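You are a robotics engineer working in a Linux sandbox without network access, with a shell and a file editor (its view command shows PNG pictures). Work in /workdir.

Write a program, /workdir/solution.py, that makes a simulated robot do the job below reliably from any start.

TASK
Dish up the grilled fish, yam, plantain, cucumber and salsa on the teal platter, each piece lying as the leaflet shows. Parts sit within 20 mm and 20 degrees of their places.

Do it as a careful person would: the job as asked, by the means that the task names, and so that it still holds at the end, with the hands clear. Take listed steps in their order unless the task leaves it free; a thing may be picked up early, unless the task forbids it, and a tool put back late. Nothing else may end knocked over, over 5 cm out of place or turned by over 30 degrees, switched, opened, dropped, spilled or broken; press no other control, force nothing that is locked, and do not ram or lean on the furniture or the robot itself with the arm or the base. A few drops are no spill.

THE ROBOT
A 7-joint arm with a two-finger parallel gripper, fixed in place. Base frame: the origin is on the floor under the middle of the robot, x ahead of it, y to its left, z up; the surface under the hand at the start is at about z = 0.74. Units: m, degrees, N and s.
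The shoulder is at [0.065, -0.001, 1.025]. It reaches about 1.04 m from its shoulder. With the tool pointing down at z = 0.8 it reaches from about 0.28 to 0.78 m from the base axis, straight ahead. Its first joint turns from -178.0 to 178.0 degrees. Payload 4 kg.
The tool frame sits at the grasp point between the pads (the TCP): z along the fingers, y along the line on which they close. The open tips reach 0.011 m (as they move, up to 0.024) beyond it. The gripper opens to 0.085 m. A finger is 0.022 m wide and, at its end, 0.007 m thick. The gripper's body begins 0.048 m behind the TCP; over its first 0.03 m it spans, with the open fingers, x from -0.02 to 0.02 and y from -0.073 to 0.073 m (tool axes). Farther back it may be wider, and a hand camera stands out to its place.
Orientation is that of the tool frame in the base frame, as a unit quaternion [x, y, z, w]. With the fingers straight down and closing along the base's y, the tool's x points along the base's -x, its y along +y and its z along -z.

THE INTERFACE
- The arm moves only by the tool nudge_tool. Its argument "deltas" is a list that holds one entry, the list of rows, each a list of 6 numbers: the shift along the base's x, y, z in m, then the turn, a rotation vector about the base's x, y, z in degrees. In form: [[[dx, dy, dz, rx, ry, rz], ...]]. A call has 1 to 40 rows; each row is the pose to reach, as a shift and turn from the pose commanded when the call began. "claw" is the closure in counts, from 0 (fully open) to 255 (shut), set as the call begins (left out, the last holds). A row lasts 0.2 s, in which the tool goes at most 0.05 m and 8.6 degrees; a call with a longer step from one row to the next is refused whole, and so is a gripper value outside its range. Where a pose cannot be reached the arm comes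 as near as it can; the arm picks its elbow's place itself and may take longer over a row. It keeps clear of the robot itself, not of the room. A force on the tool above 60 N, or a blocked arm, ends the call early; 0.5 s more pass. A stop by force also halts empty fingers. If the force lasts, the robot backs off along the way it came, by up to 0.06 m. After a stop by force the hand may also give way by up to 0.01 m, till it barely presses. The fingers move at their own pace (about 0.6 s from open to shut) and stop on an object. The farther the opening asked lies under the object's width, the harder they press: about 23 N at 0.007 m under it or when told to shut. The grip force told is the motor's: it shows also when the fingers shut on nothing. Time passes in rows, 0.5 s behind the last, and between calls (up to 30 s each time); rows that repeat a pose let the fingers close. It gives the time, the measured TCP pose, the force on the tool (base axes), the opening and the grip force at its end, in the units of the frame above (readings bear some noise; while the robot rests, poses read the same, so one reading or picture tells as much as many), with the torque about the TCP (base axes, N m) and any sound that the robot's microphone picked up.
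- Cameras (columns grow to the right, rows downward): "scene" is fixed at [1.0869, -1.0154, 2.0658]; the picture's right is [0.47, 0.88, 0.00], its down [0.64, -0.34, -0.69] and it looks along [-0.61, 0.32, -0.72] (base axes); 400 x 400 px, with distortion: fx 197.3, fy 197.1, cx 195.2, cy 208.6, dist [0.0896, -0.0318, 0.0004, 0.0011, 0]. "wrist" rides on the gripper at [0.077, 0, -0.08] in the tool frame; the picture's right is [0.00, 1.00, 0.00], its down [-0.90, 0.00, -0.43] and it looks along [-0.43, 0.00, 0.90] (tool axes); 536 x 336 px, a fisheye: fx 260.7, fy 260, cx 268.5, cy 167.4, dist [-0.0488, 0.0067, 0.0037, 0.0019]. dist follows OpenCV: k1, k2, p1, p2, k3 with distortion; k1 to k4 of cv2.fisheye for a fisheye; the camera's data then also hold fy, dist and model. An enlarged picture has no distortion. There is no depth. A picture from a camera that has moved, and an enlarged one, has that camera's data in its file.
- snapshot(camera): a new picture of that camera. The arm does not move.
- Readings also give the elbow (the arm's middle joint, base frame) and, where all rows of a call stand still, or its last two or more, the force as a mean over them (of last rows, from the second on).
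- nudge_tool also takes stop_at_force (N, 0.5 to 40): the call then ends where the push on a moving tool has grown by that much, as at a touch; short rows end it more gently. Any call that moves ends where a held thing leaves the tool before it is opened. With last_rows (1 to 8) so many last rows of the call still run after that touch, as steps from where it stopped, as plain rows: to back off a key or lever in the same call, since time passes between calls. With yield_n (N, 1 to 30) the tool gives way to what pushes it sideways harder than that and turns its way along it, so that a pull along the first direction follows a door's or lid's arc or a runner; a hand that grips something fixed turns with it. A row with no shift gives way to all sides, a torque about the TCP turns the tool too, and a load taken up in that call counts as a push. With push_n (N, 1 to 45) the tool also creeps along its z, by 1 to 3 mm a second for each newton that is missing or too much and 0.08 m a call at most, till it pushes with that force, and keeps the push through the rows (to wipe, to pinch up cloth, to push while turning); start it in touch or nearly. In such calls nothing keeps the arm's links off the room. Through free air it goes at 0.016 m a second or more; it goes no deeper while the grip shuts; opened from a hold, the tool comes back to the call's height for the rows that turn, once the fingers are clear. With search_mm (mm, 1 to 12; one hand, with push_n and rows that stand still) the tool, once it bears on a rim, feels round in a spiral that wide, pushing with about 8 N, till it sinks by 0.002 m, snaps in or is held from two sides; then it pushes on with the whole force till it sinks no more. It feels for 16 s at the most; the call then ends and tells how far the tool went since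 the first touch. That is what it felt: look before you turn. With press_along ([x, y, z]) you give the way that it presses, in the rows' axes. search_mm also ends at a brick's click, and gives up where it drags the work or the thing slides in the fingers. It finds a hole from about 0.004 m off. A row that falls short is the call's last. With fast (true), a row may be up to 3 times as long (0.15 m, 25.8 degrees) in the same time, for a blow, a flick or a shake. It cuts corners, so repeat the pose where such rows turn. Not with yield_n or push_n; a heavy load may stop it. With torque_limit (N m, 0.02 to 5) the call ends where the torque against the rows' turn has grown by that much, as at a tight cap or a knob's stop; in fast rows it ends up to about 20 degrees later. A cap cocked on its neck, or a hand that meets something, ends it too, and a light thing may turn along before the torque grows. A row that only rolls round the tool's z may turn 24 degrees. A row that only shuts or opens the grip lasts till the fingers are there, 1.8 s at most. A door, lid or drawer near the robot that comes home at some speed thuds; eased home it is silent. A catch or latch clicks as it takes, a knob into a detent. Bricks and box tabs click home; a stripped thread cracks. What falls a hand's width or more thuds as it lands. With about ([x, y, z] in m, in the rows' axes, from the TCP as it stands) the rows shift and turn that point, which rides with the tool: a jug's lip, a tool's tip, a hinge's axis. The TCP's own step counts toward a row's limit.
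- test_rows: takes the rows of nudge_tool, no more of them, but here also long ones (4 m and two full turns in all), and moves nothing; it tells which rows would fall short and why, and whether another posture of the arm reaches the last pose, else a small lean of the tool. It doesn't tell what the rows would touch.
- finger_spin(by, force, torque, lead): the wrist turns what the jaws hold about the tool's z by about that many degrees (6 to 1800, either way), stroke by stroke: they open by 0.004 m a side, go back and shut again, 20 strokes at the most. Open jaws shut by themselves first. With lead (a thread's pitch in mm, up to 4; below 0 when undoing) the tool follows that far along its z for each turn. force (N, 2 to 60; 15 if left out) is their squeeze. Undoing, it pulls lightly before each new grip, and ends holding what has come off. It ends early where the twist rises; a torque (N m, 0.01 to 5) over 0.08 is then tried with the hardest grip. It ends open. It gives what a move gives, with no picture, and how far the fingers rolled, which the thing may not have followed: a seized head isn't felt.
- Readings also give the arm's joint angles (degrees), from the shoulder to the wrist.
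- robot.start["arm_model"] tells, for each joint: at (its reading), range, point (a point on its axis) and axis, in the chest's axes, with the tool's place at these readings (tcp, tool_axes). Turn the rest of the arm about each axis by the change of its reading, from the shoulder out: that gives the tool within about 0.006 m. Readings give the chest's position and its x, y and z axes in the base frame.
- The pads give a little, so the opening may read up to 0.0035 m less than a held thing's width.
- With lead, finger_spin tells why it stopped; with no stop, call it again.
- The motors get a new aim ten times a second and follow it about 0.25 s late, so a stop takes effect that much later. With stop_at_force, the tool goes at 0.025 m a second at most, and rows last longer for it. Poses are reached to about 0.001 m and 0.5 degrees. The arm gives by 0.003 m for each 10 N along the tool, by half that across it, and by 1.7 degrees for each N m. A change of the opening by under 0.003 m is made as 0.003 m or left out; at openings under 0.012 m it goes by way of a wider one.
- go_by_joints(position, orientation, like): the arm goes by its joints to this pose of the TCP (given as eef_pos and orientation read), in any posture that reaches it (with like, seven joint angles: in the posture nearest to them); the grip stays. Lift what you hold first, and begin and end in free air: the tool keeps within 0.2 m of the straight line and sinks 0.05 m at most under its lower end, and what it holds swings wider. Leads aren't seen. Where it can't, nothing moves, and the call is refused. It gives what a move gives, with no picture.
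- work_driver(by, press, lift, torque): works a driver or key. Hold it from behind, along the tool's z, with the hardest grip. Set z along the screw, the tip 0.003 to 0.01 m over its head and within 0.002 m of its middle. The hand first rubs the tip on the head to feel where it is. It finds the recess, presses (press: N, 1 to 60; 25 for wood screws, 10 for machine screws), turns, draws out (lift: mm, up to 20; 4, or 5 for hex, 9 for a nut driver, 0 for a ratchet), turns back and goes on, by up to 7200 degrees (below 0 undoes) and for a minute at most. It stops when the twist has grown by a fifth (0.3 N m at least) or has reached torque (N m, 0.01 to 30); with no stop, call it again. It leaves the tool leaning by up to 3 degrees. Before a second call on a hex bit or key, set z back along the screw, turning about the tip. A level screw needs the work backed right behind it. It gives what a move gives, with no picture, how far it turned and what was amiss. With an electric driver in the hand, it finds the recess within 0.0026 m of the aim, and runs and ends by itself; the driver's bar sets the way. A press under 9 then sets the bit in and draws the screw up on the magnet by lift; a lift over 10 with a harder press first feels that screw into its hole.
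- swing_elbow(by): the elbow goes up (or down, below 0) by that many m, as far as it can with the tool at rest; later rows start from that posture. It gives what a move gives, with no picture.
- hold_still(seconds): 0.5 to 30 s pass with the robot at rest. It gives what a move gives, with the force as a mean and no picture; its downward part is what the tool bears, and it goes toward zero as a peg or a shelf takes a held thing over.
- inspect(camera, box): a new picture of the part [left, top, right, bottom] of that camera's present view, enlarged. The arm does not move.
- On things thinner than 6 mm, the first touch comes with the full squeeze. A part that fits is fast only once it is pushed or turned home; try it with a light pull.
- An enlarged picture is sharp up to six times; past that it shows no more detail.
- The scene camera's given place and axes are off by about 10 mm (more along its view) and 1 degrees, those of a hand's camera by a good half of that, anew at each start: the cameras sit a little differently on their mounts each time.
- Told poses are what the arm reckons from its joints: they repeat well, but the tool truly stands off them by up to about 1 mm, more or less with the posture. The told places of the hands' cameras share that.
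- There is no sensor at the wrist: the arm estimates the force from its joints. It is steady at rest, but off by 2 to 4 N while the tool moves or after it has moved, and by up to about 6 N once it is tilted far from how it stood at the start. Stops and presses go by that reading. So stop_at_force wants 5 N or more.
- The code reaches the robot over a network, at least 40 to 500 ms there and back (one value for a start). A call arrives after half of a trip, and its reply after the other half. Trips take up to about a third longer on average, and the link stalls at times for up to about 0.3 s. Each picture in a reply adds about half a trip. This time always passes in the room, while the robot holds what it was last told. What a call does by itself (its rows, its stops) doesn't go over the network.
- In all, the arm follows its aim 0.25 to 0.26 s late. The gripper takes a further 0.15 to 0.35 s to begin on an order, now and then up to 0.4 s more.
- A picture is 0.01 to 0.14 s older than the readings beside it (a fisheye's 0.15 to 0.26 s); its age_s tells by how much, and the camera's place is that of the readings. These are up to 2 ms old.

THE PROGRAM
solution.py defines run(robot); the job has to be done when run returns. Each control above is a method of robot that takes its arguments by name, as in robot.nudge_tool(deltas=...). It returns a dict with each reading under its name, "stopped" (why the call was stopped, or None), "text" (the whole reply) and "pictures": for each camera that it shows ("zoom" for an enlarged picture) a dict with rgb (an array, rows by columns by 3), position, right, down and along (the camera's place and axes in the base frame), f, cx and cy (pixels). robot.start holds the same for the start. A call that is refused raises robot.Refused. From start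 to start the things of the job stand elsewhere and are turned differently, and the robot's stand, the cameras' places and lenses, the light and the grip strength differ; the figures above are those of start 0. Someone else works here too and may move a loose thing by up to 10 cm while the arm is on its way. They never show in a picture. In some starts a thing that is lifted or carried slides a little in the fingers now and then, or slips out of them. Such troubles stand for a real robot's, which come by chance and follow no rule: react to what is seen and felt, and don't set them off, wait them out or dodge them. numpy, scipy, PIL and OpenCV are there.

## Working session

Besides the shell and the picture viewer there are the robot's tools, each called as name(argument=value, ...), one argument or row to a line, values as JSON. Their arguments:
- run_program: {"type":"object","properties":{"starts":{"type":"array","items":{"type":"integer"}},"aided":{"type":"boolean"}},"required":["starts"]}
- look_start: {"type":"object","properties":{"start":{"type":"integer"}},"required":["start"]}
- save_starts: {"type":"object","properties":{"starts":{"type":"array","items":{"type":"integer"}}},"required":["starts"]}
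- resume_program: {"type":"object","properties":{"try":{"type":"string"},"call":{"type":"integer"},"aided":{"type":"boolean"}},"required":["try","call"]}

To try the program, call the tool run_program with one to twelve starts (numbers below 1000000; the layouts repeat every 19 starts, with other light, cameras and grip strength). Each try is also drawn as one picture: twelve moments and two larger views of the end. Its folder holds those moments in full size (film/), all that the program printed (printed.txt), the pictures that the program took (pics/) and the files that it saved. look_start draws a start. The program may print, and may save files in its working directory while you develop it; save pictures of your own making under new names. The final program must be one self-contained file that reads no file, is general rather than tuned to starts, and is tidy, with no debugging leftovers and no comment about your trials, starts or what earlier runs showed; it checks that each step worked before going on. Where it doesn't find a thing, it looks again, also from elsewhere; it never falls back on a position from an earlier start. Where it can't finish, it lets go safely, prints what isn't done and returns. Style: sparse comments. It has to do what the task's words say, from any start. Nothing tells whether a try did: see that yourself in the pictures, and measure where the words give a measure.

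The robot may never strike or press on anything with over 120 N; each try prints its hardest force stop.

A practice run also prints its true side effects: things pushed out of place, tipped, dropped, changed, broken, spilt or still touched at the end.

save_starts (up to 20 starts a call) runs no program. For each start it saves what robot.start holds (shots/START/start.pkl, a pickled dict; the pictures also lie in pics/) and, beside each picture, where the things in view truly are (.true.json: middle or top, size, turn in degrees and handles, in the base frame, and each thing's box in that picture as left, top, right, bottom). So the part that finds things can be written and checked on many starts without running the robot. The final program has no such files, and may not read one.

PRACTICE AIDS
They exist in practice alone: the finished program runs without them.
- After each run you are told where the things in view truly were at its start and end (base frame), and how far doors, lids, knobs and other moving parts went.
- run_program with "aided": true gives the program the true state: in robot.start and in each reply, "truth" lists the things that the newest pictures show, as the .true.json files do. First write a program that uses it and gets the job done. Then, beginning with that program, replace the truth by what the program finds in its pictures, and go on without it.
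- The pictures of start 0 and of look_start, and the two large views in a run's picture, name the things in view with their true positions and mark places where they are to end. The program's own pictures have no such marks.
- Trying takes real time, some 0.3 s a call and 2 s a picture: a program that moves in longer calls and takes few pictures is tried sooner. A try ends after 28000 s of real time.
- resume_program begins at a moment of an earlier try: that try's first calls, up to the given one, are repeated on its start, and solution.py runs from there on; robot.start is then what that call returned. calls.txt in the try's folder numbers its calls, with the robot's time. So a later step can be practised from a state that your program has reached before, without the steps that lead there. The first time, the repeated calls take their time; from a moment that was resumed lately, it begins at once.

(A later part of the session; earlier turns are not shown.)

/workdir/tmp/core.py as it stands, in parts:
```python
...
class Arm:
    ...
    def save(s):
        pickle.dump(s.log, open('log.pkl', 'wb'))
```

run_program(
  starts=[0,2,5,7,8,9,12,13,14,15,17,18],
  aided=true,
)

```text
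start 0: the program ran to its end; ended at 52 s after 40 calls; force stops 0; side effects: none; picture: runs/007_start0/film.png
truly, at the start (base frame, m): teal platter middle [0.437, 0.373, 0.749], turned -46.0 degrees; grilled fish middle [0.754, 0.236, 0.755], turned -45.0 degrees; grilled fish middle [0.697, 0.179, 0.755], turned -45.0 degrees; yam slice middle [0.287, 0.7, 0.753], turned 42.0 degrees; yam slice middle [0.351, 0.663, 0.753], turned -137.0 degrees; yam slice middle [0.315, 0.865, 0.749], turned -11.0 degrees; plantain slice middle [0.148, 0.642, 0.752], turned 45.0 degrees; plantain slice middle [0.192, 0.598, 0.752], turned 45.0 degrees; plantain slice middle [0.236, 0.554, 0.752], turned 45.0 degrees; plantain slice middle [0.091, 0.573, 0.752], turned -101.0 degrees; plantain slice middle [0.172, 0.521, 0.752], turned -45.0 degrees; cucumber slice middle [0.638, 0.048, 0.752], turned -45.0 degrees; salsa pot middle [0.576, 0.109, 0.765], turned -104.0 degrees; white tray middle [0.218, 0.624, 0.746], turned -45.0 degrees
truly, at the end (base frame, m): teal platter middle [0.437, 0.373, 0.749], turned -46.0 degrees; grilled fish middle [0.754, 0.236, 0.755], turned -45.0 degrees; grilled fish middle [0.697, 0.179, 0.755], turned -45.0 degrees; yam slice middle [0.287, 0.7, 0.753], turned 42.0 degrees; yam slice middle [0.351, 0.663, 0.753], turned -137.0 degrees; yam slice middle [0.315, 0.865, 0.749], turned -11.0 degrees; yam slice middle [0.309, 0.609, 0.753], turned 47.0 degrees; plantain slice middle [0.148, 0.642, 0.752], turned 45.0 degrees; plantain slice middle [0.192, 0.598, 0.752], turned 45.0 degrees; plantain slice middle [0.236, 0.554, 0.752], turned 45.0 degrees; plantain slice middle [0.091, 0.573, 0.752], turned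 -101.0 degrees; plantain slice middle [0.172, 0.521, 0.752], turned -45.0 degrees; cucumber slice middle [0.672, 0.1, 0.752], turned 140.0 degrees; cucumber slice middle [0.638, 0.048, 0.752], turned -45.0 degrees; salsa pot middle [0.576, 0.109, 0.765], turned -104.0 degrees; white tray middle [0.218, 0.624, 0.746], turned -45.0 degrees
end 52.2 [0.3423, 0.6434, 0.9186] F [-0.3, 0.6, 1.0] w 0.0853 0.0 j [63.4, 56.3, -8.8, 40.3, 7.6, 76.0, -2.6] None []

start 2: the program ran to its end; ended at 60 s after 41 calls; force stops 0; side effects: none; picture: runs/007_start2/film.png
truly, at the start (base frame, m): teal platter middle [0.523, 0.378, 0.749], turned -47.0 degrees; grilled fish middle [0.789, 0.201, 0.755], turned -45.0 degrees; grilled fish middle [0.733, 0.144, 0.755], turned -45.0 degrees; yam slice middle [0.359, 0.746, 0.749], turned -1.0 degrees; yam slice middle [0.388, 0.608, 0.753], turned -31.0 degrees; yam slice middle [0.247, 0.646, 0.753], turned -45.0 degrees; yam slice middle [0.331, 0.557, 0.753], turned -67.0 degrees; plantain slice middle [0.184, 0.607, 0.752], turned 45.0 degrees; plantain slice middle [0.228, 0.563, 0.752], turned 45.0 degrees; plantain slice middle [0.215, 0.386, 0.748], turned 129.0 degrees; plantain slice middle [0.142, 0.531, 0.752], turned 117.0 degrees; plantain slice middle [0.194, 0.474, 0.752], turned -127.0 degrees; cucumber slice middle [0.717, 0.057, 0.752], turned -45.0 degrees; cucumber slice middle [0.673, 0.013, 0.752], turned -45.0 degrees; salsa pot middle [0.636, 0.128, 0.765], turned -45.0 degrees; red tray middle [0.716, 0.126, 0.746], turned -45.0 degrees
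truly, at the end (base frame, m): teal platter middle [0.523, 0.378, 0.749], turned -47.0 degrees; grilled fish middle [0.789, 0.201, 0.755], turned -45.0 degrees; grilled fish middle [0.733, 0.144, 0.755], turned -45.0 degrees; yam slice middle [0.359, 0.746, 0.749], turned -1.0 degrees; yam slice middle [0.388, 0.608, 0.753], turned -31.0 degrees; yam slice middle [0.247, 0.646, 0.753], turned -45.0 degrees; yam slice middle [0.331, 0.557, 0.753], turned -67.0 degrees; plantain slice middle [0.184, 0.607, 0.752], turned 45.0 degrees; plantain slice middle [0.228, 0.563, 0.752], turned 45.0 degrees; plantain slice middle [0.215, 0.386, 0.748], turned 129.0 degrees; plantain slice middle [0.194, 0.474, 0.752], turned -127.0 degrees; cucumber slice middle [0.717, 0.057, 0.752], turned -45.0 degrees; cucumber slice middle [0.673, 0.013, 0.752], turned -45.0 degrees; salsa pot middle [0.636, 0.128, 0.765], turned -45.0 degrees; white tray middle [0.253, 0.588, 0.746], turned -45.0 degrees; fish platter leaflet middle [0.748, 0.535, 0.873], turned -49.0 degrees
end 59.2 [0.386, 0.6026, 0.9191] F [0.7, 0.7, -1.3] w 0.0851 0.1 j [59.1, 59.7, -9.1, 32.5, 7.7, 86.4, -2.4] None []

start 5: the program ran to its end; ended at 51 s after 40 calls; force stops 0; side effects: none; picture: runs/007_start5/film.png
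truly, at the start (base frame, m): teal platter middle [0.437, 0.404, 0.749], turned -45.0 degrees; grilled fish middle [0.754, 0.236, 0.755], turned -45.0 degrees; grilled fish middle [0.697, 0.179, 0.755], turned -45.0 degrees; yam slice middle [0.327, 0.8, 0.749], turned -103.0 degrees; yam slice middle [0.324, 0.666, 0.753], turned -45.0 degrees; yam slice middle [0.233, 0.757, 0.753], turned 134.0 degrees; yam slice middle [0.276, 0.618, 0.753], turned -45.0 degrees; plantain slice middle [0.148, 0.642, 0.752], turned 45.0 degrees; plantain slice middle [0.192, 0.598, 0.752], turned 45.0 degrees; plantain slice middle [0.236, 0.554, 0.752], turned 45.0 degrees; plantain slice middle [0.115, 0.578, 0.752], turned -45.0 degrees; plantain slice middle [0.191, 0.511, 0.752], turned -35.0 degrees; salsa pot middle [0.578, 0.145, 0.765], turned 177.0 degrees; white tray middle [0.218, 0.624, 0.746], turned -45.0 degrees
truly, at the end (base frame, m): teal platter middle [0.437, 0.404, 0.749], turned -45.0 degrees; grilled fish middle [0.754, 0.236, 0.755], turned -45.0 degrees; grilled fish middle [0.697, 0.179, 0.755], turned -45.0 degrees; yam slice middle [0.327, 0.8, 0.749], turned -103.0 degrees; yam slice middle [0.324, 0.666, 0.753], turned -45.0 degrees; yam slice middle [0.233, 0.757, 0.753], turned 134.0 degrees; yam slice middle [0.276, 0.618, 0.753], turned -45.0 degrees; plantain slice middle [0.148, 0.642, 0.752], turned 45.0 degrees; plantain slice middle [0.192, 0.598, 0.752], turned 45.0 degrees; plantain slice middle [0.236, 0.554, 0.752], turned 45.0 degrees; plantain slice middle [0.115, 0.578, 0.752], turned -45.0 degrees; plantain slice middle [0.191, 0.511, 0.752], turned -35.0 degrees; salsa pot middle [0.578, 0.145, 0.765], turned 177.0 degrees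; white tray middle [0.218, 0.624, 0.746], turned -45.0 degrees
end 51.1 [0.222, 0.7112, 0.912] F [0.5, -0.5, -1.2] w 0.0851 0.0 j [83.3, 51.7, 15.2, 53.7, -14.2, 57.9, 7.1] None []

start 7: the program ran to its end; ended at 48 s after 40 calls; force stops 0; side effects: none; picture: runs/007_start7/film.png
truly, at the start (base frame, m): teal platter middle [0.526, 0.344, 0.749], turned -42.0 degrees; grilled fish middle [0.825, 0.165, 0.755], turned -45.0 degrees; grilled fish middle [0.768, 0.109, 0.755], turned -45.0 degrees; yam slice middle [0.337, 0.683, 0.753], turned -10.0 degrees; yam slice middle [0.395, 0.595, 0.753], turned -45.0 degrees; yam slice middle [0.283, 0.611, 0.753], turned -45.0 degrees; yam slice middle [0.346, 0.547, 0.753], turned -45.0 degrees; plantain slice middle [0.219, 0.571, 0.752], turned 45.0 degrees; plantain slice middle [0.263, 0.528, 0.752], turned 45.0 degrees; plantain slice middle [0.257, 0.411, 0.752], turned -26.0 degrees; plantain slice middle [0.186, 0.507, 0.752], turned -45.0 degrees; plantain slice middle [0.145, 0.451, 0.748], turned -36.0 degrees; cucumber slice middle [0.783, -0.005, 0.752], turned -83.0 degrees; cucumber slice middle [0.736, -0.049, 0.752], turned 120.0 degrees; salsa pot middle [0.671, 0.036, 0.765], turned -128.0 degrees; red tray middle [0.751, 0.09, 0.746], turned -45.0 degrees
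truly, at the end (base frame, m): teal platter middle [0.526, 0.344, 0.749], turned -42.0 degrees; grilled fish middle [0.825, 0.165, 0.755], turned -45.0 degrees; grilled fish middle [0.768, 0.109, 0.755], turned -45.0 degrees; yam slice middle [0.337, 0.683, 0.753], turned -10.0 degrees; yam slice middle [0.395, 0.595, 0.753], turned -45.0 degrees; yam slice middle [0.283, 0.611, 0.753], turned -45.0 degrees; yam slice middle [0.346, 0.547, 0.753], turned -45.0 degrees; plantain slice middle [0.219, 0.571, 0.752], turned 45.0 degrees; plantain slice middle [0.263, 0.528, 0.752], turned 45.0 degrees; plantain slice middle [0.257, 0.411, 0.752], turned -26.0 degrees; plantain slice middle [0.186, 0.507, 0.752], turned -45.0 degrees; plantain slice middle [0.145, 0.451, 0.748], turned -36.0 degrees; cucumber slice middle [0.783, -0.005, 0.752], turned -83.0 degrees; cucumber slice middle [0.736, -0.049, 0.752], turned 120.0 degrees; salsa pot middle [0.671, 0.036, 0.765], turned -128.0 degrees; white tray middle [0.289, 0.553, 0.746], turned -45.0 degrees
end 48.2 [0.3267, 0.6573, 0.9169] F [-1.0, 0.9, 2.1] w 0.0852 0.1 j [62.6, 55.2, -15.9, 44.6, 14.5, 70.8, -6.2] None []

start 8: the program ran to its end; ended at 53 s after 40 calls; force stops 0; side effects: none; picture: runs/007_start8/film.png
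truly, at the start (base frame, m): teal platter middle [0.466, 0.403, 0.749], turned -41.0 degrees; grilled fish middle [0.754, 0.236, 0.755], turned -45.0 degrees; grilled fish middle [0.697, 0.179, 0.755], turned -45.0 degrees; yam slice middle [0.38, 0.792, 0.749], turned -129.0 degrees; yam slice middle [0.398, 0.701, 0.749], turned -142.0 degrees; yam slice middle [0.139, 0.767, 0.749], turned 37.0 degrees; yam slice middle [0.276, 0.618, 0.753], turned -45.0 degrees; plantain slice middle [0.148, 0.642, 0.752], turned 45.0 degrees; plantain slice middle [0.192, 0.598, 0.752], turned 45.0 degrees; plantain slice middle [0.236, 0.554, 0.752], turned 45.0 degrees; plantain slice middle [0.115, 0.578, 0.752], turned -45.0 degrees; plantain slice middle [0.172, 0.521, 0.752], turned -45.0 degrees; salsa pot middle [0.564, 0.112, 0.765], turned 90.0 degrees; white tray middle [0.218, 0.624, 0.746], turned -45.0 degrees
truly, at the end (base frame, m): teal platter middle [0.466, 0.403, 0.749], turned -41.0 degrees; grilled fish middle [0.754, 0.236, 0.755], turned -45.0 degrees; grilled fish middle [0.697, 0.179, 0.755], turned -45.0 degrees; yam slice middle [0.38, 0.792, 0.749], turned -129.0 degrees; yam slice middle [0.398, 0.701, 0.749], turned -142.0 degrees; yam slice middle [0.139, 0.767, 0.749], turned 37.0 degrees; yam slice middle [0.276, 0.618, 0.753], turned -45.0 degrees; plantain slice middle [0.148, 0.642, 0.752], turned 45.0 degrees; plantain slice middle [0.192, 0.598, 0.752], turned 45.0 degrees; plantain slice middle [0.236, 0.554, 0.752], turned 45.0 degrees; plantain slice middle [0.115, 0.578, 0.752], turned -45.0 degrees; plantain slice middle [0.172, 0.521, 0.752], turned -45.0 degrees; salsa pot middle [0.564, 0.112, 0.765], turned 90.0 degrees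; white tray middle [0.218, 0.624, 0.746], turned -45.0 degrees; fish platter leaflet middle [0.66, 0.596, 0.873], turned -41.0 degrees
end 52.7 [0.2756, 0.6177, 0.9204] F [-0.7, 0.5, 0.8] w 0.0853 0.0 j [71.6, 54.1, 2.9, 43.5, -2.3, 82.1, 22.8] None []

start 9: the program ran to its end; ended at 57 s after 40 calls; force stops 0; side effects: none; picture: runs/007_start9/film.png
truly, at the start (base frame, m): teal platter middle [0.481, 0.354, 0.749], turned -45.0 degrees; grilled fish middle [0.792, 0.2, 0.755], turned -45.0 degrees; grilled fish middle [0.736, 0.143, 0.755], turned -45.0 degrees; yam slice middle [0.296, 0.694, 0.753], turned -45.0 degrees; yam slice middle [0.355, 0.78, 0.749], turned -62.0 degrees; yam slice middle [0.311, 0.583, 0.753], turned -45.0 degrees; plantain slice middle [0.184, 0.607, 0.752], turned 45.0 degrees; plantain slice middle [0.194, 0.467, 0.752], turned -75.0 degrees; plantain slice middle [0.216, 0.38, 0.748], turned -54.0 degrees; plantain slice middle [0.245, 0.555, 0.752], turned 38.0 degrees; plantain slice middle [0.296, 0.523, 0.752], turned -48.0 degrees; salsa pot middle [0.594, 0.096, 0.765], turned 35.0 degrees; white tray middle [0.253, 0.588, 0.746], turned -45.0 degrees
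truly, at the end (base frame, m): teal platter middle [0.481, 0.354, 0.749], turned -45.0 degrees; grilled fish middle [0.792, 0.2, 0.755], turned -45.0 degrees; grilled fish middle [0.736, 0.143, 0.755], turned -45.0 degrees; yam slice middle [0.296, 0.694, 0.753], turned -45.0 degrees; yam slice middle [0.395, 0.698, 0.749], turned 108.0 degrees; yam slice middle [0.355, 0.78, 0.749], turned -62.0 degrees; yam slice middle [0.311, 0.583, 0.753], turned -45.0 degrees; plantain slice middle [0.184, 0.607, 0.752], turned 45.0 degrees; plantain slice middle [0.194, 0.467, 0.752], turned -75.0 degrees; plantain slice middle [0.216, 0.38, 0.748], turned -54.0 degrees; plantain slice middle [0.245, 0.555, 0.752], turned 38.0 degrees; plantain slice middle [0.296, 0.523, 0.752], turned -48.0 degrees; salsa pot middle [0.594, 0.096, 0.765], turned 35.0 degrees; white tray middle [0.253, 0.588, 0.746], turned -45.0 degrees; fish platter leaflet middle [0.717, 0.566, 0.873], turned -48.0 degrees
end 56.8 [0.3116, 0.583, 0.9194] F [-1.0, 0.5, 0.2] w 0.0852 0.1 j [74.9, 51.4, 22.2, 51.4, -17.7, 79.8, -72.8] None []

start 12: the program ran to its end; ended at 71 s after 43 calls; force stops 0; side effects: none; picture: runs/007_start12/film.png
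truly, at the start (base frame, m): teal platter middle [0.457, 0.273, 0.749], turned -44.0 degrees; grilled fish middle [0.754, 0.095, 0.755], turned -45.0 degrees; grilled fish middle [0.697, 0.038, 0.755], turned -45.0 degrees; yam slice middle [0.26, 0.588, 0.753], turned -45.0 degrees; yam slice middle [0.346, 0.528, 0.753], turned 88.0 degrees; yam slice middle [0.138, 0.634, 0.749], turned -41.0 degrees; yam slice middle [0.276, 0.477, 0.753], turned -45.0 degrees; plantain slice middle [0.148, 0.501, 0.752], turned 45.0 degrees; plantain slice middle [0.192, 0.457, 0.752], turned 45.0 degrees; plantain slice middle [0.252, 0.418, 0.752], turned -25.0 degrees; plantain slice middle [0.115, 0.436, 0.752], turned -45.0 degrees; plantain slice middle [0.172, 0.38, 0.752], turned -45.0 degrees; cucumber slice middle [0.64, -0.004, 0.752], turned -51.0 degrees; cucumber slice middle [0.638, -0.093, 0.752], turned -45.0 degrees; salsa pot middle [0.561, -0.024, 0.765], turned -59.0 degrees; red tray middle [0.68, 0.02, 0.746], turned -45.0 degrees
truly, at the end (base frame, m): teal platter middle [0.457, 0.273, 0.749], turned -44.0 degrees; grilled fish middle [0.754, 0.095, 0.755], turned -45.0 degrees; grilled fish middle [0.697, 0.038, 0.755], turned -45.0 degrees; yam slice middle [0.26, 0.588, 0.753], turned -45.0 degrees; yam slice middle [0.346, 0.528, 0.753], turned 88.0 degrees; yam slice middle [0.138, 0.634, 0.749], turned -41.0 degrees; yam slice middle [0.276, 0.477, 0.753], turned -45.0 degrees; plantain slice middle [0.148, 0.501, 0.752], turned 45.0 degrees; plantain slice middle [0.192, 0.457, 0.752], turned 45.0 degrees; plantain slice middle [0.252, 0.418, 0.752], turned -25.0 degrees; plantain slice middle [0.115, 0.436, 0.752], turned -45.0 degrees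; plantain slice middle [0.172, 0.38, 0.752], turned -45.0 degrees; salsa pot middle [0.561, -0.024, 0.765], turned -59.0 degrees; white tray middle [0.218, 0.482, 0.746], turned -45.0 degrees; fish platter leaflet middle [0.711, 0.432, 0.873], turned -36.0 degrees
end 70.8 [0.2763, 0.4774, 0.9202] F [0.0, 0.0, 0.0] w 0.0853 0.1 j [53.0, 36.9, -21.8, 81.1, 14.7, 64.4, 34.5] None []

start 13: the program ran to its end; ended at 63 s after 43 calls; force stops 0; side effects: none; picture: runs/007_start13/film.png
truly, at the start (base frame, m): teal platter middle [0.391, 0.251, 0.749], turned -42.0 degrees; grilled fish middle [0.719, 0.13, 0.755], turned -45.0 degrees; grilled fish middle [0.662, 0.073, 0.755], turned -45.0 degrees; yam slice middle [0.301, 0.697, 0.749], turned 151.0 degrees; yam slice middle [0.33, 0.628, 0.749], turned 46.0 degrees; yam slice middle [0.177, 0.576, 0.753], turned -45.0 degrees; yam slice middle [0.24, 0.512, 0.753], turned -45.0 degrees; plantain slice middle [0.113, 0.536, 0.752], turned 45.0 degrees; plantain slice middle [0.157, 0.492, 0.752], turned 45.0 degrees; plantain slice middle [0.201, 0.448, 0.752], turned 45.0 degrees; plantain slice middle [0.08, 0.472, 0.752], turned -45.0 degrees; plantain slice middle [0.136, 0.415, 0.752], turned -45.0 degrees; cucumber slice middle [0.632, 0.001, 0.752], turned -85.0 degrees; cucumber slice middle [0.602, -0.058, 0.752], turned -45.0 degrees; salsa pot middle [0.523, 0.036, 0.765], turned 158.0 degrees; red tray middle [0.645, 0.055, 0.746], turned -45.0 degrees
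truly, at the end (base frame, m): teal platter middle [0.391, 0.251, 0.749], turned -42.0 degrees; grilled fish middle [0.719, 0.13, 0.755], turned -45.0 degrees; grilled fish middle [0.662, 0.073, 0.755], turned -45.0 degrees; yam slice middle [0.301, 0.697, 0.749], turned 151.0 degrees; yam slice middle [0.33, 0.628, 0.749], turned 46.0 degrees; yam slice middle [0.177, 0.576, 0.753], turned -45.0 degrees; yam slice middle [0.24, 0.512, 0.753], turned -45.0 degrees; plantain slice middle [0.113, 0.536, 0.752], turned 45.0 degrees; plantain slice middle [0.157, 0.492, 0.752], turned 45.0 degrees; plantain slice middle [0.201, 0.448, 0.752], turned 45.0 degrees; plantain slice middle [0.08, 0.472, 0.752], turned -45.0 degrees; plantain slice middle [0.136, 0.415, 0.752], turned -45.0 degrees; salsa pot middle [0.523, 0.036, 0.765], turned 158.0 degrees; white tray middle [0.182, 0.518, 0.746], turned -45.0 degrees; fish platter leaflet middle [0.627, 0.511, 0.873], turned -43.0 degrees
end 62.2 [0.2926, 0.6709, 0.9175] F [1.7, -0.5, -0.3] w 0.0851 0.0 j [65.0, 55.8, -17.7, 43.6, 15.8, 71.7, -6.4] None []

start 14: the program ran to its end; ended at 60 s after 43 calls; force stops 0; side effects: none; picture: runs/007_start14/film.png
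truly, at the start (base frame, m): teal platter middle [0.428, -0.152, 0.749], turned -92.0 degrees; grilled fish middle [0.55, -0.466, 0.755], turned -90.0 degrees; grilled fish middle [0.47, -0.466, 0.755], turned -90.0 degrees; yam slice middle [0.512, 0.217, 0.753], turned 51.0 degrees; yam slice middle [0.674, 0.14, 0.749], turned -149.0 degrees; yam slice middle [0.678, 0.334, 0.749], turned -50.0 degrees; yam slice middle [0.482, 0.142, 0.753], turned -90.0 degrees; plantain slice middle [0.409, 0.249, 0.752], turned 0.0 degrees; plantain slice middle [0.331, 0.241, 0.752], turned -57.0 degrees; plantain slice middle [0.409, 0.125, 0.752], turned 0.0 degrees; plantain slice middle [0.273, 0.079, 0.748], turned 83.0 degrees; plantain slice middle [0.34, 0.147, 0.752], turned -90.0 degrees; cucumber slice middle [0.397, -0.517, 0.752], turned -90.0 degrees; cucumber slice middle [0.335, -0.517, 0.752], turned -90.0 degrees; salsa pot middle [0.361, -0.441, 0.765], turned -123.0 degrees; white tray middle [0.445, 0.187, 0.746], turned -90.0 degrees
truly, at the end (base frame, m): teal platter middle [0.428, -0.152, 0.749], turned -92.0 degrees; grilled fish middle [0.55, -0.466, 0.755], turned -90.0 degrees; grilled fish middle [0.47, -0.466, 0.755], turned -90.0 degrees; yam slice middle [0.512, 0.217, 0.753], turned 51.0 degrees; yam slice middle [0.674, 0.14, 0.749], turned -149.0 degrees; yam slice middle [0.678, 0.334, 0.749], turned -50.0 degrees; yam slice middle [0.482, 0.142, 0.753], turned -90.0 degrees; plantain slice middle [0.409, 0.249, 0.752], turned 0.0 degrees; plantain slice middle [0.331, 0.241, 0.752], turned -57.0 degrees; plantain slice middle [0.409, 0.125, 0.752], turned 0.0 degrees; plantain slice middle [0.273, 0.079, 0.748], turned 83.0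 degrees; plantain slice middle [0.34, 0.147, 0.752], turned -90.0 degrees; salsa pot middle [0.361, -0.441, 0.765], turned -123.0 degrees; white tray middle [0.445, 0.187, 0.746], turned -90.0 degrees; fish platter leaflet middle [0.744, -0.148, 0.873], turned -96.0 degrees
end 59.7 [0.4817, 0.1423, 0.9195] F [-0.3, 1.9, 0.9] w 0.0852 0.1 j [18.1, 25.7, -0.5, 98.0, 0.2, 56.0, -67.1] None []

start 15: the program ran to its end; ended at 60 s after 40 calls; force stops 0; side effects: none; picture: runs/007_start15/film.png
truly, at the start (base frame, m): teal platter middle [0.498, 0.221, 0.749], turned -44.0 degrees; grilled fish middle [0.789, 0.059, 0.755], turned -45.0 degrees; grilled fish middle [0.733, 0.003, 0.755], turned -45.0 degrees; yam slice middle [0.366, 0.61, 0.749], turned -75.0 degrees; yam slice middle [0.197, 0.597, 0.753], turned -16.0 degrees; yam slice middle [0.164, 0.48, 0.753], turned 173.0 degrees; yam slice middle [0.229, 0.519, 0.753], turned 44.0 degrees; plantain slice middle [0.203, 0.392, 0.752], turned 134.0 degrees; plantain slice middle [0.247, 0.435, 0.752], turned 134.0 degrees; plantain slice middle [0.292, 0.478, 0.752], turned 134.0 degrees; plantain slice middle [0.267, 0.358, 0.752], turned 44.0 degrees; plantain slice middle [0.186, 0.277, 0.748], turned 125.0 degrees; cucumber slice middle [0.673, -0.129, 0.752], turned -45.0 degrees; salsa pot middle [0.626, -0.072, 0.765], turned 98.0 degrees; white tray middle [0.223, 0.461, 0.746], turned 44.0 degrees; fish platter leaflet middle [0.684, 0.431, 0.873], turned -46.0 degrees
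truly, at the end (base frame, m): teal platter middle [0.498, 0.221, 0.749], turned -44.0 degrees; grilled fish middle [0.789, 0.059, 0.755], turned -45.0 degrees; grilled fish middle [0.733, 0.003, 0.755], turned -45.0 degrees; yam slice middle [0.366, 0.61, 0.749], turned -75.0 degrees; yam slice middle [0.197, 0.597, 0.753], turned -16.0 degrees; yam slice middle [0.164, 0.48, 0.753], turned 173.0 degrees; yam slice middle [0.229, 0.519, 0.753], turned 44.0 degrees; plantain slice middle [0.203, 0.392, 0.752], turned 134.0 degrees; plantain slice middle [0.247, 0.435, 0.752], turned 134.0 degrees; plantain slice middle [0.292, 0.478, 0.752], turned 134.0 degrees; plantain slice middle [0.267, 0.358, 0.752], turned 44.0 degrees; plantain slice middle [0.186, 0.277, 0.748], turned 125.0 degrees; salsa pot middle [0.626, -0.072, 0.765], turned 98.0 degrees; white tray middle [0.223, 0.461, 0.746], turned 44.0 degrees
end 59.1 [0.2281, 0.5186, 0.9191] F [-1.1, 0.1, 1.0] w 0.0851 0.0 j [75.8, 37.8, 7.1, 76.4, -4.9, 66.2, -34.1] None []

start 17: the program ran to its end; ended at 57 s after 41 calls; force stops 0; side effects: none; picture: runs/007_start17/film.png
truly, at the start (base frame, m): teal platter middle [0.498, 0.282, 0.749], turned -42.0 degrees; grilled fish middle [0.825, 0.165, 0.755], turned -45.0 degrees; grilled fish middle [0.768, 0.109, 0.755], turned -45.0 degrees; yam slice middle [0.363, 0.657, 0.753], turned -178.0 degrees; yam slice middle [0.428, 0.6, 0.753], turned -101.0 degrees; yam slice middle [0.273, 0.615, 0.753], turned -40.0 degrees; yam slice middle [0.342, 0.557, 0.753], turned -40.0 degrees; plantain slice middle [0.213, 0.57, 0.752], turned 50.0 degrees; plantain slice middle [0.257, 0.523, 0.752], turned -24.0 degrees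; plantain slice middle [0.309, 0.491, 0.752], turned 50.0 degrees; plantain slice middle [0.203, 0.481, 0.752], turned -121.0 degrees; plantain slice middle [0.283, 0.422, 0.752], turned 71.0 degrees; salsa pot middle [0.651, 0.086, 0.765], turned -168.0 degrees; white tray middle [0.284, 0.558, 0.746], turned -40.0 degrees
truly, at the end (base frame, m): teal platter middle [0.498, 0.282, 0.749], turned -42.0 degrees; grilled fish middle [0.825, 0.165, 0.755], turned -45.0 degrees; grilled fish middle [0.768, 0.109, 0.755], turned -45.0 degrees; yam slice middle [0.363, 0.657, 0.753], turned -178.0 degrees; yam slice middle [0.428, 0.6, 0.753], turned -101.0 degrees; yam slice middle [0.273, 0.615, 0.753], turned -40.0 degrees; yam slice middle [0.342, 0.557, 0.753], turned -40.0 degrees; plantain slice middle [0.213, 0.57, 0.752], turned 50.0 degrees; plantain slice middle [0.257, 0.523, 0.752], turned -24.0 degrees; plantain slice middle [0.309, 0.491, 0.752], turned 50.0 degrees; plantain slice middle [0.203, 0.481, 0.752], turned -121.0 degrees; plantain slice middle [0.283, 0.422, 0.752], turned 71.0 degrees; salsa pot middle [0.651, 0.086, 0.765], turned -168.0 degrees; white tray middle [0.284, 0.558, 0.746], turned -40.0 degrees
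end 57.0 [0.2733, 0.6151, 0.9187] F [-0.8, -1.7, -1.3] w 0.0853 0.2 j [79.5, 54.6, 26.0, 45.4, -21.2, 83.3, -49.7] None []

start 18: the program ran to its end; ended at 54 s after 40 calls; force stops 0; side effects: none; picture: runs/007_start18/film.png
truly, at the start (base frame, m): teal platter middle [0.492, 0.334, 0.749], turned -131.0 degrees; grilled fish middle [0.816, 0.172, 0.755], turned -44.0 degrees; grilled fish middle [0.76, 0.114, 0.755], turned -44.0 degrees; yam slice middle [0.403, 0.746, 0.749], turned -148.0 degrees; yam slice middle [0.429, 0.588, 0.753], turned -89.0 degrees; yam slice middle [0.283, 0.611, 0.753], turned -45.0 degrees; yam slice middle [0.219, 0.68, 0.749], turned 70.0 degrees; plantain slice middle [0.219, 0.571, 0.752], turned 45.0 degrees; plantain slice middle [0.288, 0.508, 0.752], turned 107.0 degrees; plantain slice middle [0.229, 0.372, 0.748], turned 144.0 degrees; plantain slice middle [0.186, 0.507, 0.752], turned -45.0 degrees; plantain slice middle [0.274, 0.425, 0.752], turned 8.0 degrees; salsa pot middle [0.645, 0.098, 0.765], turned 81.0 degrees; white tray middle [0.289, 0.553, 0.746], turned -45.0 degrees
truly, at the end (base frame, m): teal platter middle [0.492, 0.334, 0.749], turned -131.0 degrees; grilled fish middle [0.816, 0.172, 0.755], turned -44.0 degrees; grilled fish middle [0.76, 0.114, 0.755], turned -44.0 degrees; yam slice middle [0.403, 0.746, 0.749], turned -148.0 degrees; yam slice middle [0.429, 0.588, 0.753], turned -89.0 degrees; yam slice middle [0.283, 0.611, 0.753], turned -45.0 degrees; yam slice middle [0.219, 0.68, 0.749], turned 70.0 degrees; plantain slice middle [0.219, 0.571, 0.752], turned 45.0 degrees; plantain slice middle [0.288, 0.508, 0.752], turned 107.0 degrees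; plantain slice middle [0.229, 0.372, 0.748], turned 144.0 degrees; plantain slice middle [0.186, 0.507, 0.752], turned -45.0 degrees; plantain slice middle [0.274, 0.425, 0.752], turned 8.0 degrees; cucumber slice middle [0.747, 0.026, 0.752], turned -44.0 degrees; salsa pot middle [0.645, 0.098, 0.765], turned 81.0 degrees; white tray middle [0.289, 0.553, 0.746], turned -45.0 degrees
end 53.7 [0.2178, 0.6711, 0.9203] F [0.3, 1.2, 0.7] w 0.0853 0.0 j [82.4, 58.4, 21.2, 35.7, -18.4, 84.4, 6.5] None []
```

```bash
cd /workdir; cat > tmp/data.py <<'E'
import pickle,glob,numpy as np
def runs():
    out={}
    for f in sorted(glob.glob('/workdir/runs/00[67]_start*/log.pkl')):
        s=int(f.split('start')[1].split('/')[0]); d=pickle.load(open(f,'rb'))
        T={}
        for e in d['log']:
            for t in e['truth']: T[(t['name'],tuple(t['centre']))]=t
        d['things']=list(T.values()); out[s]=d
    return dict(sorted(out.items()))
E
cat > tmp/leaf.py <<'E'
import sys; sys.path.insert(0,'tmp')
from data import *; import cv2
from PIL import Image
np.set_printoptions(precision=3,suppress=True,linewidth=200)
D=runs(); W=Image.new('RGB',(6*250,3*200))
for i,(s,d) in enumerate(D.items()):
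    im=[e for e in d['log'] if e['tag']=='leafz'][0]['pic']['rgb'][::-1,::-1]
    hsv=cv2.cvtColor(np.ascontiguousarray(im),cv2.COLOR_RGB2HSV)
    m=(hsv[...,2]<85).astype(np.uint8); m=cv2.morphologyEx(m,cv2.MORPH_OPEN,np.ones((3,3)))
    cs,_=cv2.findContours(m,cv2.RETR_EXTERNAL,cv2.CHAIN_APPROX_NONE)
    ok=[cv2.boundingRect(c) for c in cs if cv2.contourArea(c)>3000 and cv2.contourArea(c)>0.8*np.prod(cv2.minAreaRect(c)[1]) ]
    ok=[b for b in ok if b[1]+b[3]<535 and b[1]>0]
    x,y,w,h=max(ok,key=lambda b:b[0]+b[1]) if ok else (0,0,536,536)
    W.paste(Image.fromarray(im).crop((x-8,y-8,x+w+8,y+h+8)).resize((250,200)),(250*(i%6),200*(i//6)))
W.save('tmp/l.png')
E
python3 tmp/leaf.py
```

```text
(no output)
```

View /workdir/tmp/l.png

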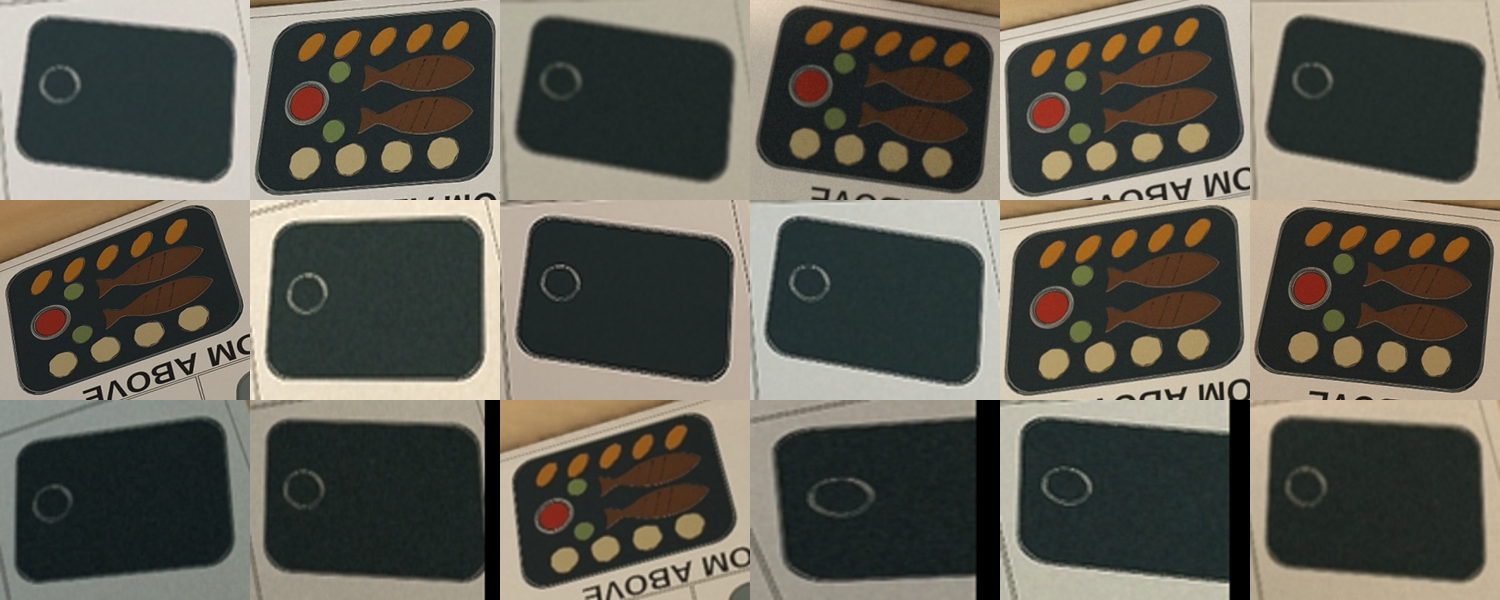

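```bash
cd /workdir; cat > tmp/leaf.py <<'E'
import sys; sys.path.insert(0,'tmp')
from data import *; import cv2
from PIL import Image
from scipy.optimize import least_squares
np.set_printoptions(precision=1,suppress=True,linewidth=220)
D=runs(); outs=[]
for i,(s,d) in enumerate(D.items()):
    im=[e for e in d['log'] if e['tag']=='leafz'][0]['pic']['rgb']
    hsv=cv2.cvtColor(np.ascontiguousarray(im),cv2.COLOR_RGB2HSV)
    v=hsv[...,2]; th=0.55*np.percentile(v,70)
    m=(v<th).astype(np.uint8)
    cs,_=cv2.findContours(m,cv2.RETR_EXTERNAL,cv2.CHAIN_APPROX_NONE)
    ok=[]
    for c in cs:
        if cv2.contourArea(c)<3000 or cv2.contourArea(c)<0.72*np.prod(cv2.minAreaRect(c)[1]): continue
        k=np.zeros_like(m); cv2.drawContours(k,[c],0,1,-1)
        if m[k>0].mean()<0.85: ok.append(c)
    c=max(ok,key=lambda c:c[:,0,0].mean()); k=np.zeros_like(m); cv2.drawContours(k,[c],0,1,-1); k=cv2.morphologyEx(k,cv2.MORPH_OPEN,np.ones((9,9)))
    c=max(cv2.findContours(k,cv2.RETR_EXTERNAL,cv2.CHAIN_APPROX_NONE)[0],key=len)[:,0].astype(float)
    b=cv2.boxPoints(cv2.minAreaRect(c.astype(np.float32))); b=b[np.argsort(np.arctan2(*(b-b.mean(0)).T[::-1]))]
    H=cv2.getPerspectiveTransform(b,np.float32([[-180,135],[180,135],[180,-135],[-180,-135]]))
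    def res(x):
        q=cv2.perspectiveTransform(c[None],np.r_[x[:8],1].reshape(3,3))[0]; r=x[8]
        a=np.abs(q)-[180-r,135-r]; return np.linalg.norm(np.maximum(a,0),axis=1)+np.minimum(a.max(1),0)-r
    x=least_squares(res,np.r_[H.ravel()[:8],40],x_scale='jac',loss='soft_l1').x
    H=np.array([[2,0,380],[0,-2,290],[0,0,1]])@np.r_[x[:8],1].reshape(3,3)
    o=cv2.warpPerspective(im,H,(760,580),flags=cv2.INTER_CUBIC); outs.append(o)
    print(s,round(x[8],1),end='; ')
g=[cv2.GaussianBlur(o[...,0].astype(np.float32),(0,0),3)[40:-40,40:-40] for o in outs]; M=np.median(g,0)
print([round(float(np.corrcoef(a.ravel(),M.ravel())[0,1]),3) for a in g])
med=np.median(outs,0).astype(np.uint8); Image.fromarray(med).save('tmp/med.png')
W=Image.new('RGB',(760+4*190,725)); W.paste(Image.fromarray(med),(0,0))
for i,o in enumerate(outs): W.paste(Image.fromarray(o).resize((190,145)),(760+190*(i%4),145*(i//4)))
W.save('tmp/l.png')
m=(med[...,0]>62).astype(np.uint8)|(med[...,1]>80); m=cv2.morphologyEx(m.astype(np.uint8),cv2.MORPH_OPEN,np.ones((5,5)))
n,L,st,ce=cv2.connectedComponentsWithStats(m)
for j in range(1,n):
    if 1000<st[j,4]<40000 and st[j,2]<500:
        ys,xs=np.nonzero(L==j); P=np.c_[(xs-380)/2,(290-ys)/2]; w,V=np.linalg.eigh(np.cov(P.T))
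        print(P.mean(0),'box mid',(P.min(0)+P.max(0))/2,'box',np.ptp(P,axis=0),'axes',4*np.sqrt(w),'ang',round(np.degrees(np.arctan2(V[1,1],V[0,1]))%180,1))
        if np.ptp(P[:,0])>150: print([(int(x),round(float(np.ptp(P[np.abs(P[:,0]-x)<.6,1]))/2,1)) for x in np.arange(P[:,0].min()+1,P[:,0].max(),8)])
E
python3 tmp/leaf.py
```

```text
0 37.3; 1 41.1; 2 40.1; 3 34.9; 4 42.9; 5 38.5; 6 -18.1; 7 37.6; 8 -27.8; 9 37.4; 10 42.8; 11 -543.5; 12 39.9; 13 -7333.1; 14 41.0; 15 40.0; 17 37.5; 18 40.2; [0.988, 0.975, 0.986, 0.127, 0.978, 0.991, 0.024, 0.989, 0.115, 0.981, 0.975, 0.131, 0.985, 0.124, 0.993, 0.991, 0.974, 0.991]
[-35.7  93.7] box mid [-36.   94.2] box [52.  52.5] axes [52.  53.2] ang 116.0
[107.7  93.4] box mid [107.5  93.8] box [52.  53.5] axes [52.1 53.6] ang 72.9
[-107.8   93. ] box mid [-108.    93.8] box [53.  52.5] axes [52.3 53.2] ang 118.9
[36.  93.5] box mid [35.5 93.5] box [51. 53.] axes [51.6 53.5] ang 105.7
[67.3 47. ] box mid [67.  47.5] box [36. 37.] axes [36.  37.7] ang 80.9
[-66.7  34.1] box mid [-61.8  34.2] box [178.5  60.5] axes [ 56.4 178.7] ang 179.9
[(-150, 3.5), (-142, 11.2), (-134, 16.8), (-126, 20.5), (-118, 24.0), (-110, 26.2), (-102, 27.8), (-94, 29.2), (-86, 29.5), (-78, 30.0), (-70, 29.5), (-62, 28.2), (-54, 26.8), (-46, 25.5), (-38, 22.8), (-30, 19.5), (-22, 15.5), (-14, 12.0), (-6, 9.0), (2, 10.2), (10, 14.0), (18, 18.8), (26, 20.5)]
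[115.4  -0.8] box mid [115.8  -0.8] box [72.5 73.5] axes [72.1 74.9] ang 55.0
[-66.9 -33.7] box mid [-61.8 -33.5] box [179.5  59. ] axes [ 55.8 178.9] ang 0.2
[(-150, 3.5), (-142, 10.5), (-134, 15.8), (-126, 20.2), (-118, 23.8), (-110, 26.5), (-102, 27.8), (-94, 28.5), (-86, 29.5), (-78, 29.2), (-70, 29.0), (-62, 28.2), (-54, 27.0), (-46, 24.5), (-38, 23.0), (-30, 19.2), (-22, 15.0), (-14, 11.8), (-6, 9.2), (1, 9.0), (9, 13.8), (17, 18.2), (25, 20.5)]
[ 63.  -76.1] box mid [ 61.  -74.2] box [49.  90.5] axes [ 40.1 104.7] ang 77.1
[-119.1  -95.1] box mid [-119.8  -94.8] box [47.5 52.5] axes [35.9 60.5] ang 51.2
[-59.6 -95. ] box mid [-60.2 -94.5] box [46.5 52. ] axes [35.6 60.1] ang 52.0
[  0.2 -94.8] box mid [  0.  -94.5] box [46. 52.] axes [35.8 59.6] ang 51.9
[118.9 -94.6] box mid [118.2 -94.2] box [46.5 50.5] axes [36.  59.1] ang 51.2
```

View /workdir/tmp/l.png

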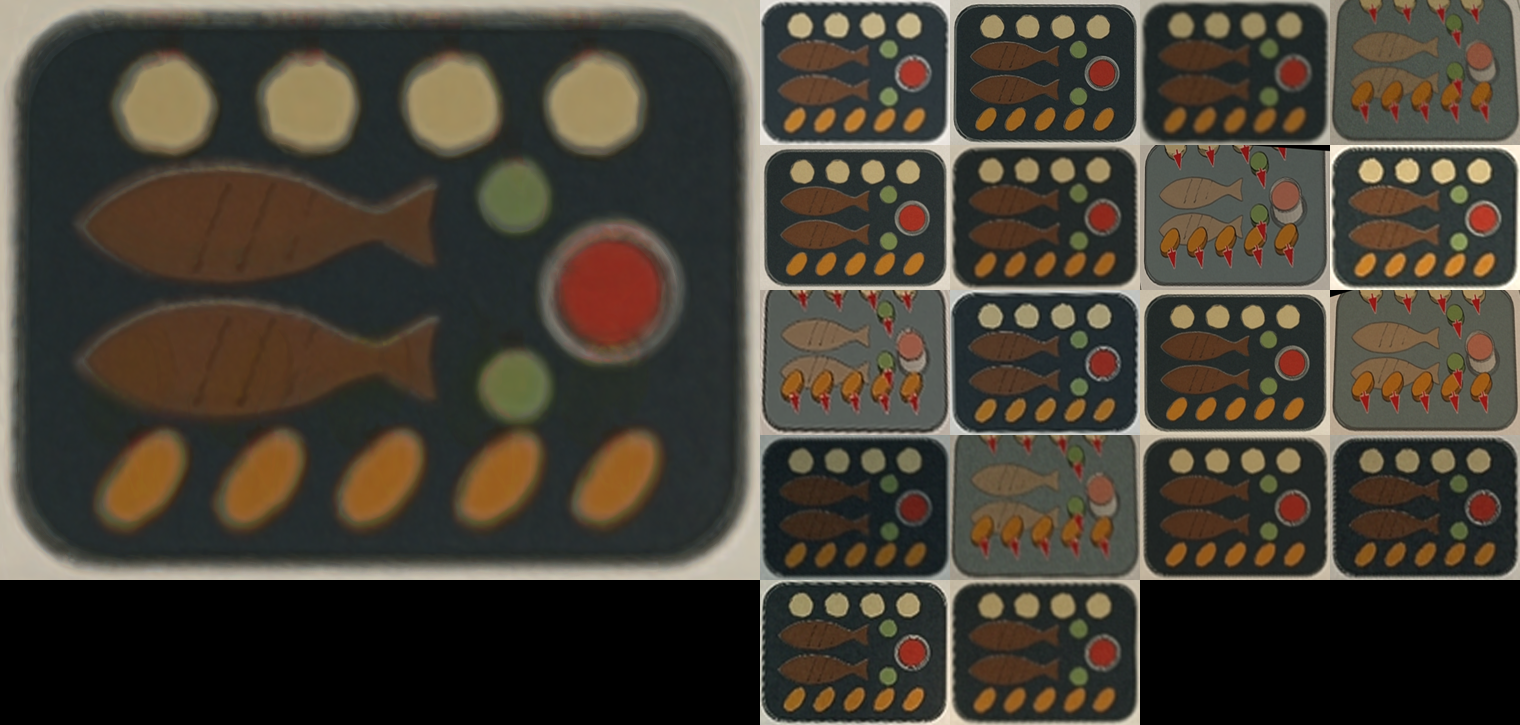

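```bash
cd /workdir; cat > tmp/v0.py <<'E'
import sys; sys.path.insert(0,'/workdir/tmp')
from data import *; import cv2
from scipy.spatial.transform import Rotation as Rot
from scipy.optimize import least_squares
np.set_printoptions(precision=4,suppress=True,linewidth=220)
class V:
    def __init__(s,P,cal=np.zeros(8)):
        s.P=P; s.rgb=P['rgb']; s.set(cal)
    def set(s,cal):
        P=s.P; A=np.array([P['right'],P['down'],P['along']]); s.o=P['position']+cal[:3]@A; s.A=Rot.from_rotvec(cal[3:6]).as_matrix()@A; s.k=1+cal[6]; s.k1=cal[7]; return s
    def proj(s,X):
        P=s.P; v=(X-s.o)@s.A.T; r=np.hypot(v[...,0],v[...,1])+1e-12; t=np.arctan2(r,v[...,2]); k=P['dist']; t2=t*t
        d=s.k*t*(1+t2*(k[0]+s.k1+t2*(k[1]+t2*(k[2]+t2*k[3]))))/r
        return np.stack([P['cx']+P['f']*d*v[...,0],P['cy']+P['fy']*d*v[...,1]],-1)
    def ortho(s,c,half,z,res=.001,yaw=0):
        g=np.arange(-half,half+1e-9,res); a,b=np.meshgrid(g,g); cs,sn=np.cos(np.radians(yaw)),np.sin(np.radians(yaw))
        u=s.proj(np.stack([c[0]+a*cs-b*sn,c[1]+a*sn+b*cs,np.full_like(a,z)],-1)).astype(np.float32)
        return cv2.remap(s.rgb,u[...,0],u[...,1],cv2.INTER_CUBIC), (u[...,0]>0)&(u[...,0]<535)&(u[...,1]>0)&(u[...,1]<205)
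E
cat > tmp/cal0.py <<'E'
from v0 import *
D=runs(); cals={}
for s,d in D.items():
    obs=[]; cal=np.zeros(8)
    for it,half in enumerate((.036,.030)):
      obs=[]
      for e in d['log']:
        if e['tag']=='leafz': continue
        v=V(e['pic'],cal)
        for t in d['things']:
            k=t['name'][:4]
            if k not in('plan','cucu'): continue
            z=t['centre'][2] if k=='plan' else t['foot_top_z'][1]
            o,ok=v.ortho(t['centre'],half,z)
            if not ok.all() or np.linalg.norm(v.o[:2]-t['centre'][:2])>0.9*(v.o[2]-z): continue
            f=np.log(o.astype(np.float32)+8); a=f[...,0]-f[...,1]; b=f[...,1]-f[...,2]
            m=(b>0.5*(np.percentile(b,90)+np.percentile(b,30))) if k=='plan' else (a<0.15)&(o[...,1]>0.65*np.percentile(o[...,1],95))
            n,L,st,ce=cv2.connectedComponentsWithStats(m.astype(np.uint8))
            if n<2: continue
            j=1+np.argmax(st[1:,4])
            if not 600<st[j,4]<1900: continue
            p=np.r_[np.array(t['centre'][:2])+ce[j]*.001-half,z]
            obs.append((v,np.r_[t['centre'][:2],z],v.proj(p),np.linalg.norm(v.o-p)))
      def res(x,full): 
        x=x.copy()
        if not full: x[6:]=0
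        return np.concatenate([(v.set(x).proj(X)-u)*dd/.26 for v,X,u,dd in obs])
      r=least_squares(res,cal,args=(False,),loss='soft_l1',f_scale=.7,x_scale=.01); cal=r.x; cal[6:]=0
    r2=least_squares(res,cal,args=(True,),loss='soft_l1',f_scale=.7,x_scale=.01)
    print(s,len(obs),cal[:3]*1e3,np.degrees(cal[3:6]),'med mm %.2f'%np.median(np.abs(r.fun)),'| %.2f'%np.median(np.abs(r2.fun)),r2.x[6:])
    cals[s]=cal
pickle.dump(cals,open('/workdir/tmp/cals.pkl','wb'))
E
cd tmp; time python3 cal0.py
```

```text
0 28 [ 3.556  -3.0456  1.7471] [0.4603 0.1612 0.4531] med mm 0.52 | 0.53 [-0.004   0.0057]
1 20 [ 3.97   -2.3334 -4.1887] [ 0.8342 -0.0321  0.3896] med mm 0.59 | 0.45 [-0.024  -0.0094]
2 18 [ 3.7674 -0.0918  1.165 ] [0.5945 0.1299 0.0695] med mm 0.40 | 0.43 [ 0.0107 -0.0033]
3 18 [ 3.6949 -2.4347 -2.4077] [-0.1856  0.2929 -0.14  ] med mm 0.53 | 0.52 [ 0.0133 -0.0182]
4 16 [  2.2797  -0.0238 -14.7927] [0.2934 0.31   0.1847] med mm 0.47 | 0.42 [0.0022 0.0023]
5 23 [-2.3892 -1.3479  5.9151] [ 0.6394 -0.035  -0.5373] med mm 0.42 | 0.46 [-0.0028  0.0139]
6 18 [ 3.0034 -3.3934 -5.9844] [ 0.4388  0.0725 -0.167 ] med mm 0.36 | 0.37 [-0.0208  0.002 ]
7 14 [-1.2104 -4.642  -7.0362] [0.1577 0.065  0.0882] med mm 0.52 | 0.43 [-0.0394  0.0011]
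8 23 [-7.5877 -5.3989  5.6462] [-0.171  -0.3098 -0.0192] med mm 0.51 | 0.49 [0.0078 0.0024]
9 16 [ 2.605   0.7738 -0.5961] [ 0.3722 -0.0176 -0.1772] med mm 0.59 | 0.66 [-0.0279  0.0401]
10 12 [-2.8952 -1.0141 -3.6905] [ 0.3069 -0.1357 -1.0497] med mm 0.38 | 0.38 [-0.0062 -0.0107]
11 17 [-0.2631 -6.9256 10.9005] [ 0.727  -0.3979  0.9517] med mm 0.41 | 0.38 [ 0.0033 -0.0094]
12 15 [-3.5105 -1.6641 -0.6427] [ 0.3206 -0.0357  0.0628] med mm 0.39 | 0.40 [-0.0007  0.002 ]
13 15 [ -0.2633 -10.0107   1.6155] [ 1.4513  0.3278 -0.0759] med mm 0.55 | 0.55 [-0.0049  0.0055]
14 11 [-3.5826  1.3767  7.3857] [-0.0921 -0.1202 -0.5656] med mm 0.38 | 0.36 [-0.0079  0.037 ]
15 17 [ 4.2009 -1.9354 -9.845 ] [-0.0337 -1.0753  0.5492] med mm 0.56 | 0.48 [-0.0168 -0.0049]
17 19 [-4.281  -4.3693  8.9383] [-0.1508 -0.263   0.0557] med mm 0.61 | 0.52 [-0.0048  0.0159]
18 13 [ 3.6479 -2.6084 -1.3808] [ 0.0204  0.0605 -0.3493] med mm 0.46 | 0.50 [-0.0076  0.0159]
real	0m3.213s
user	0m3.359s
sys	0m0.168s
```

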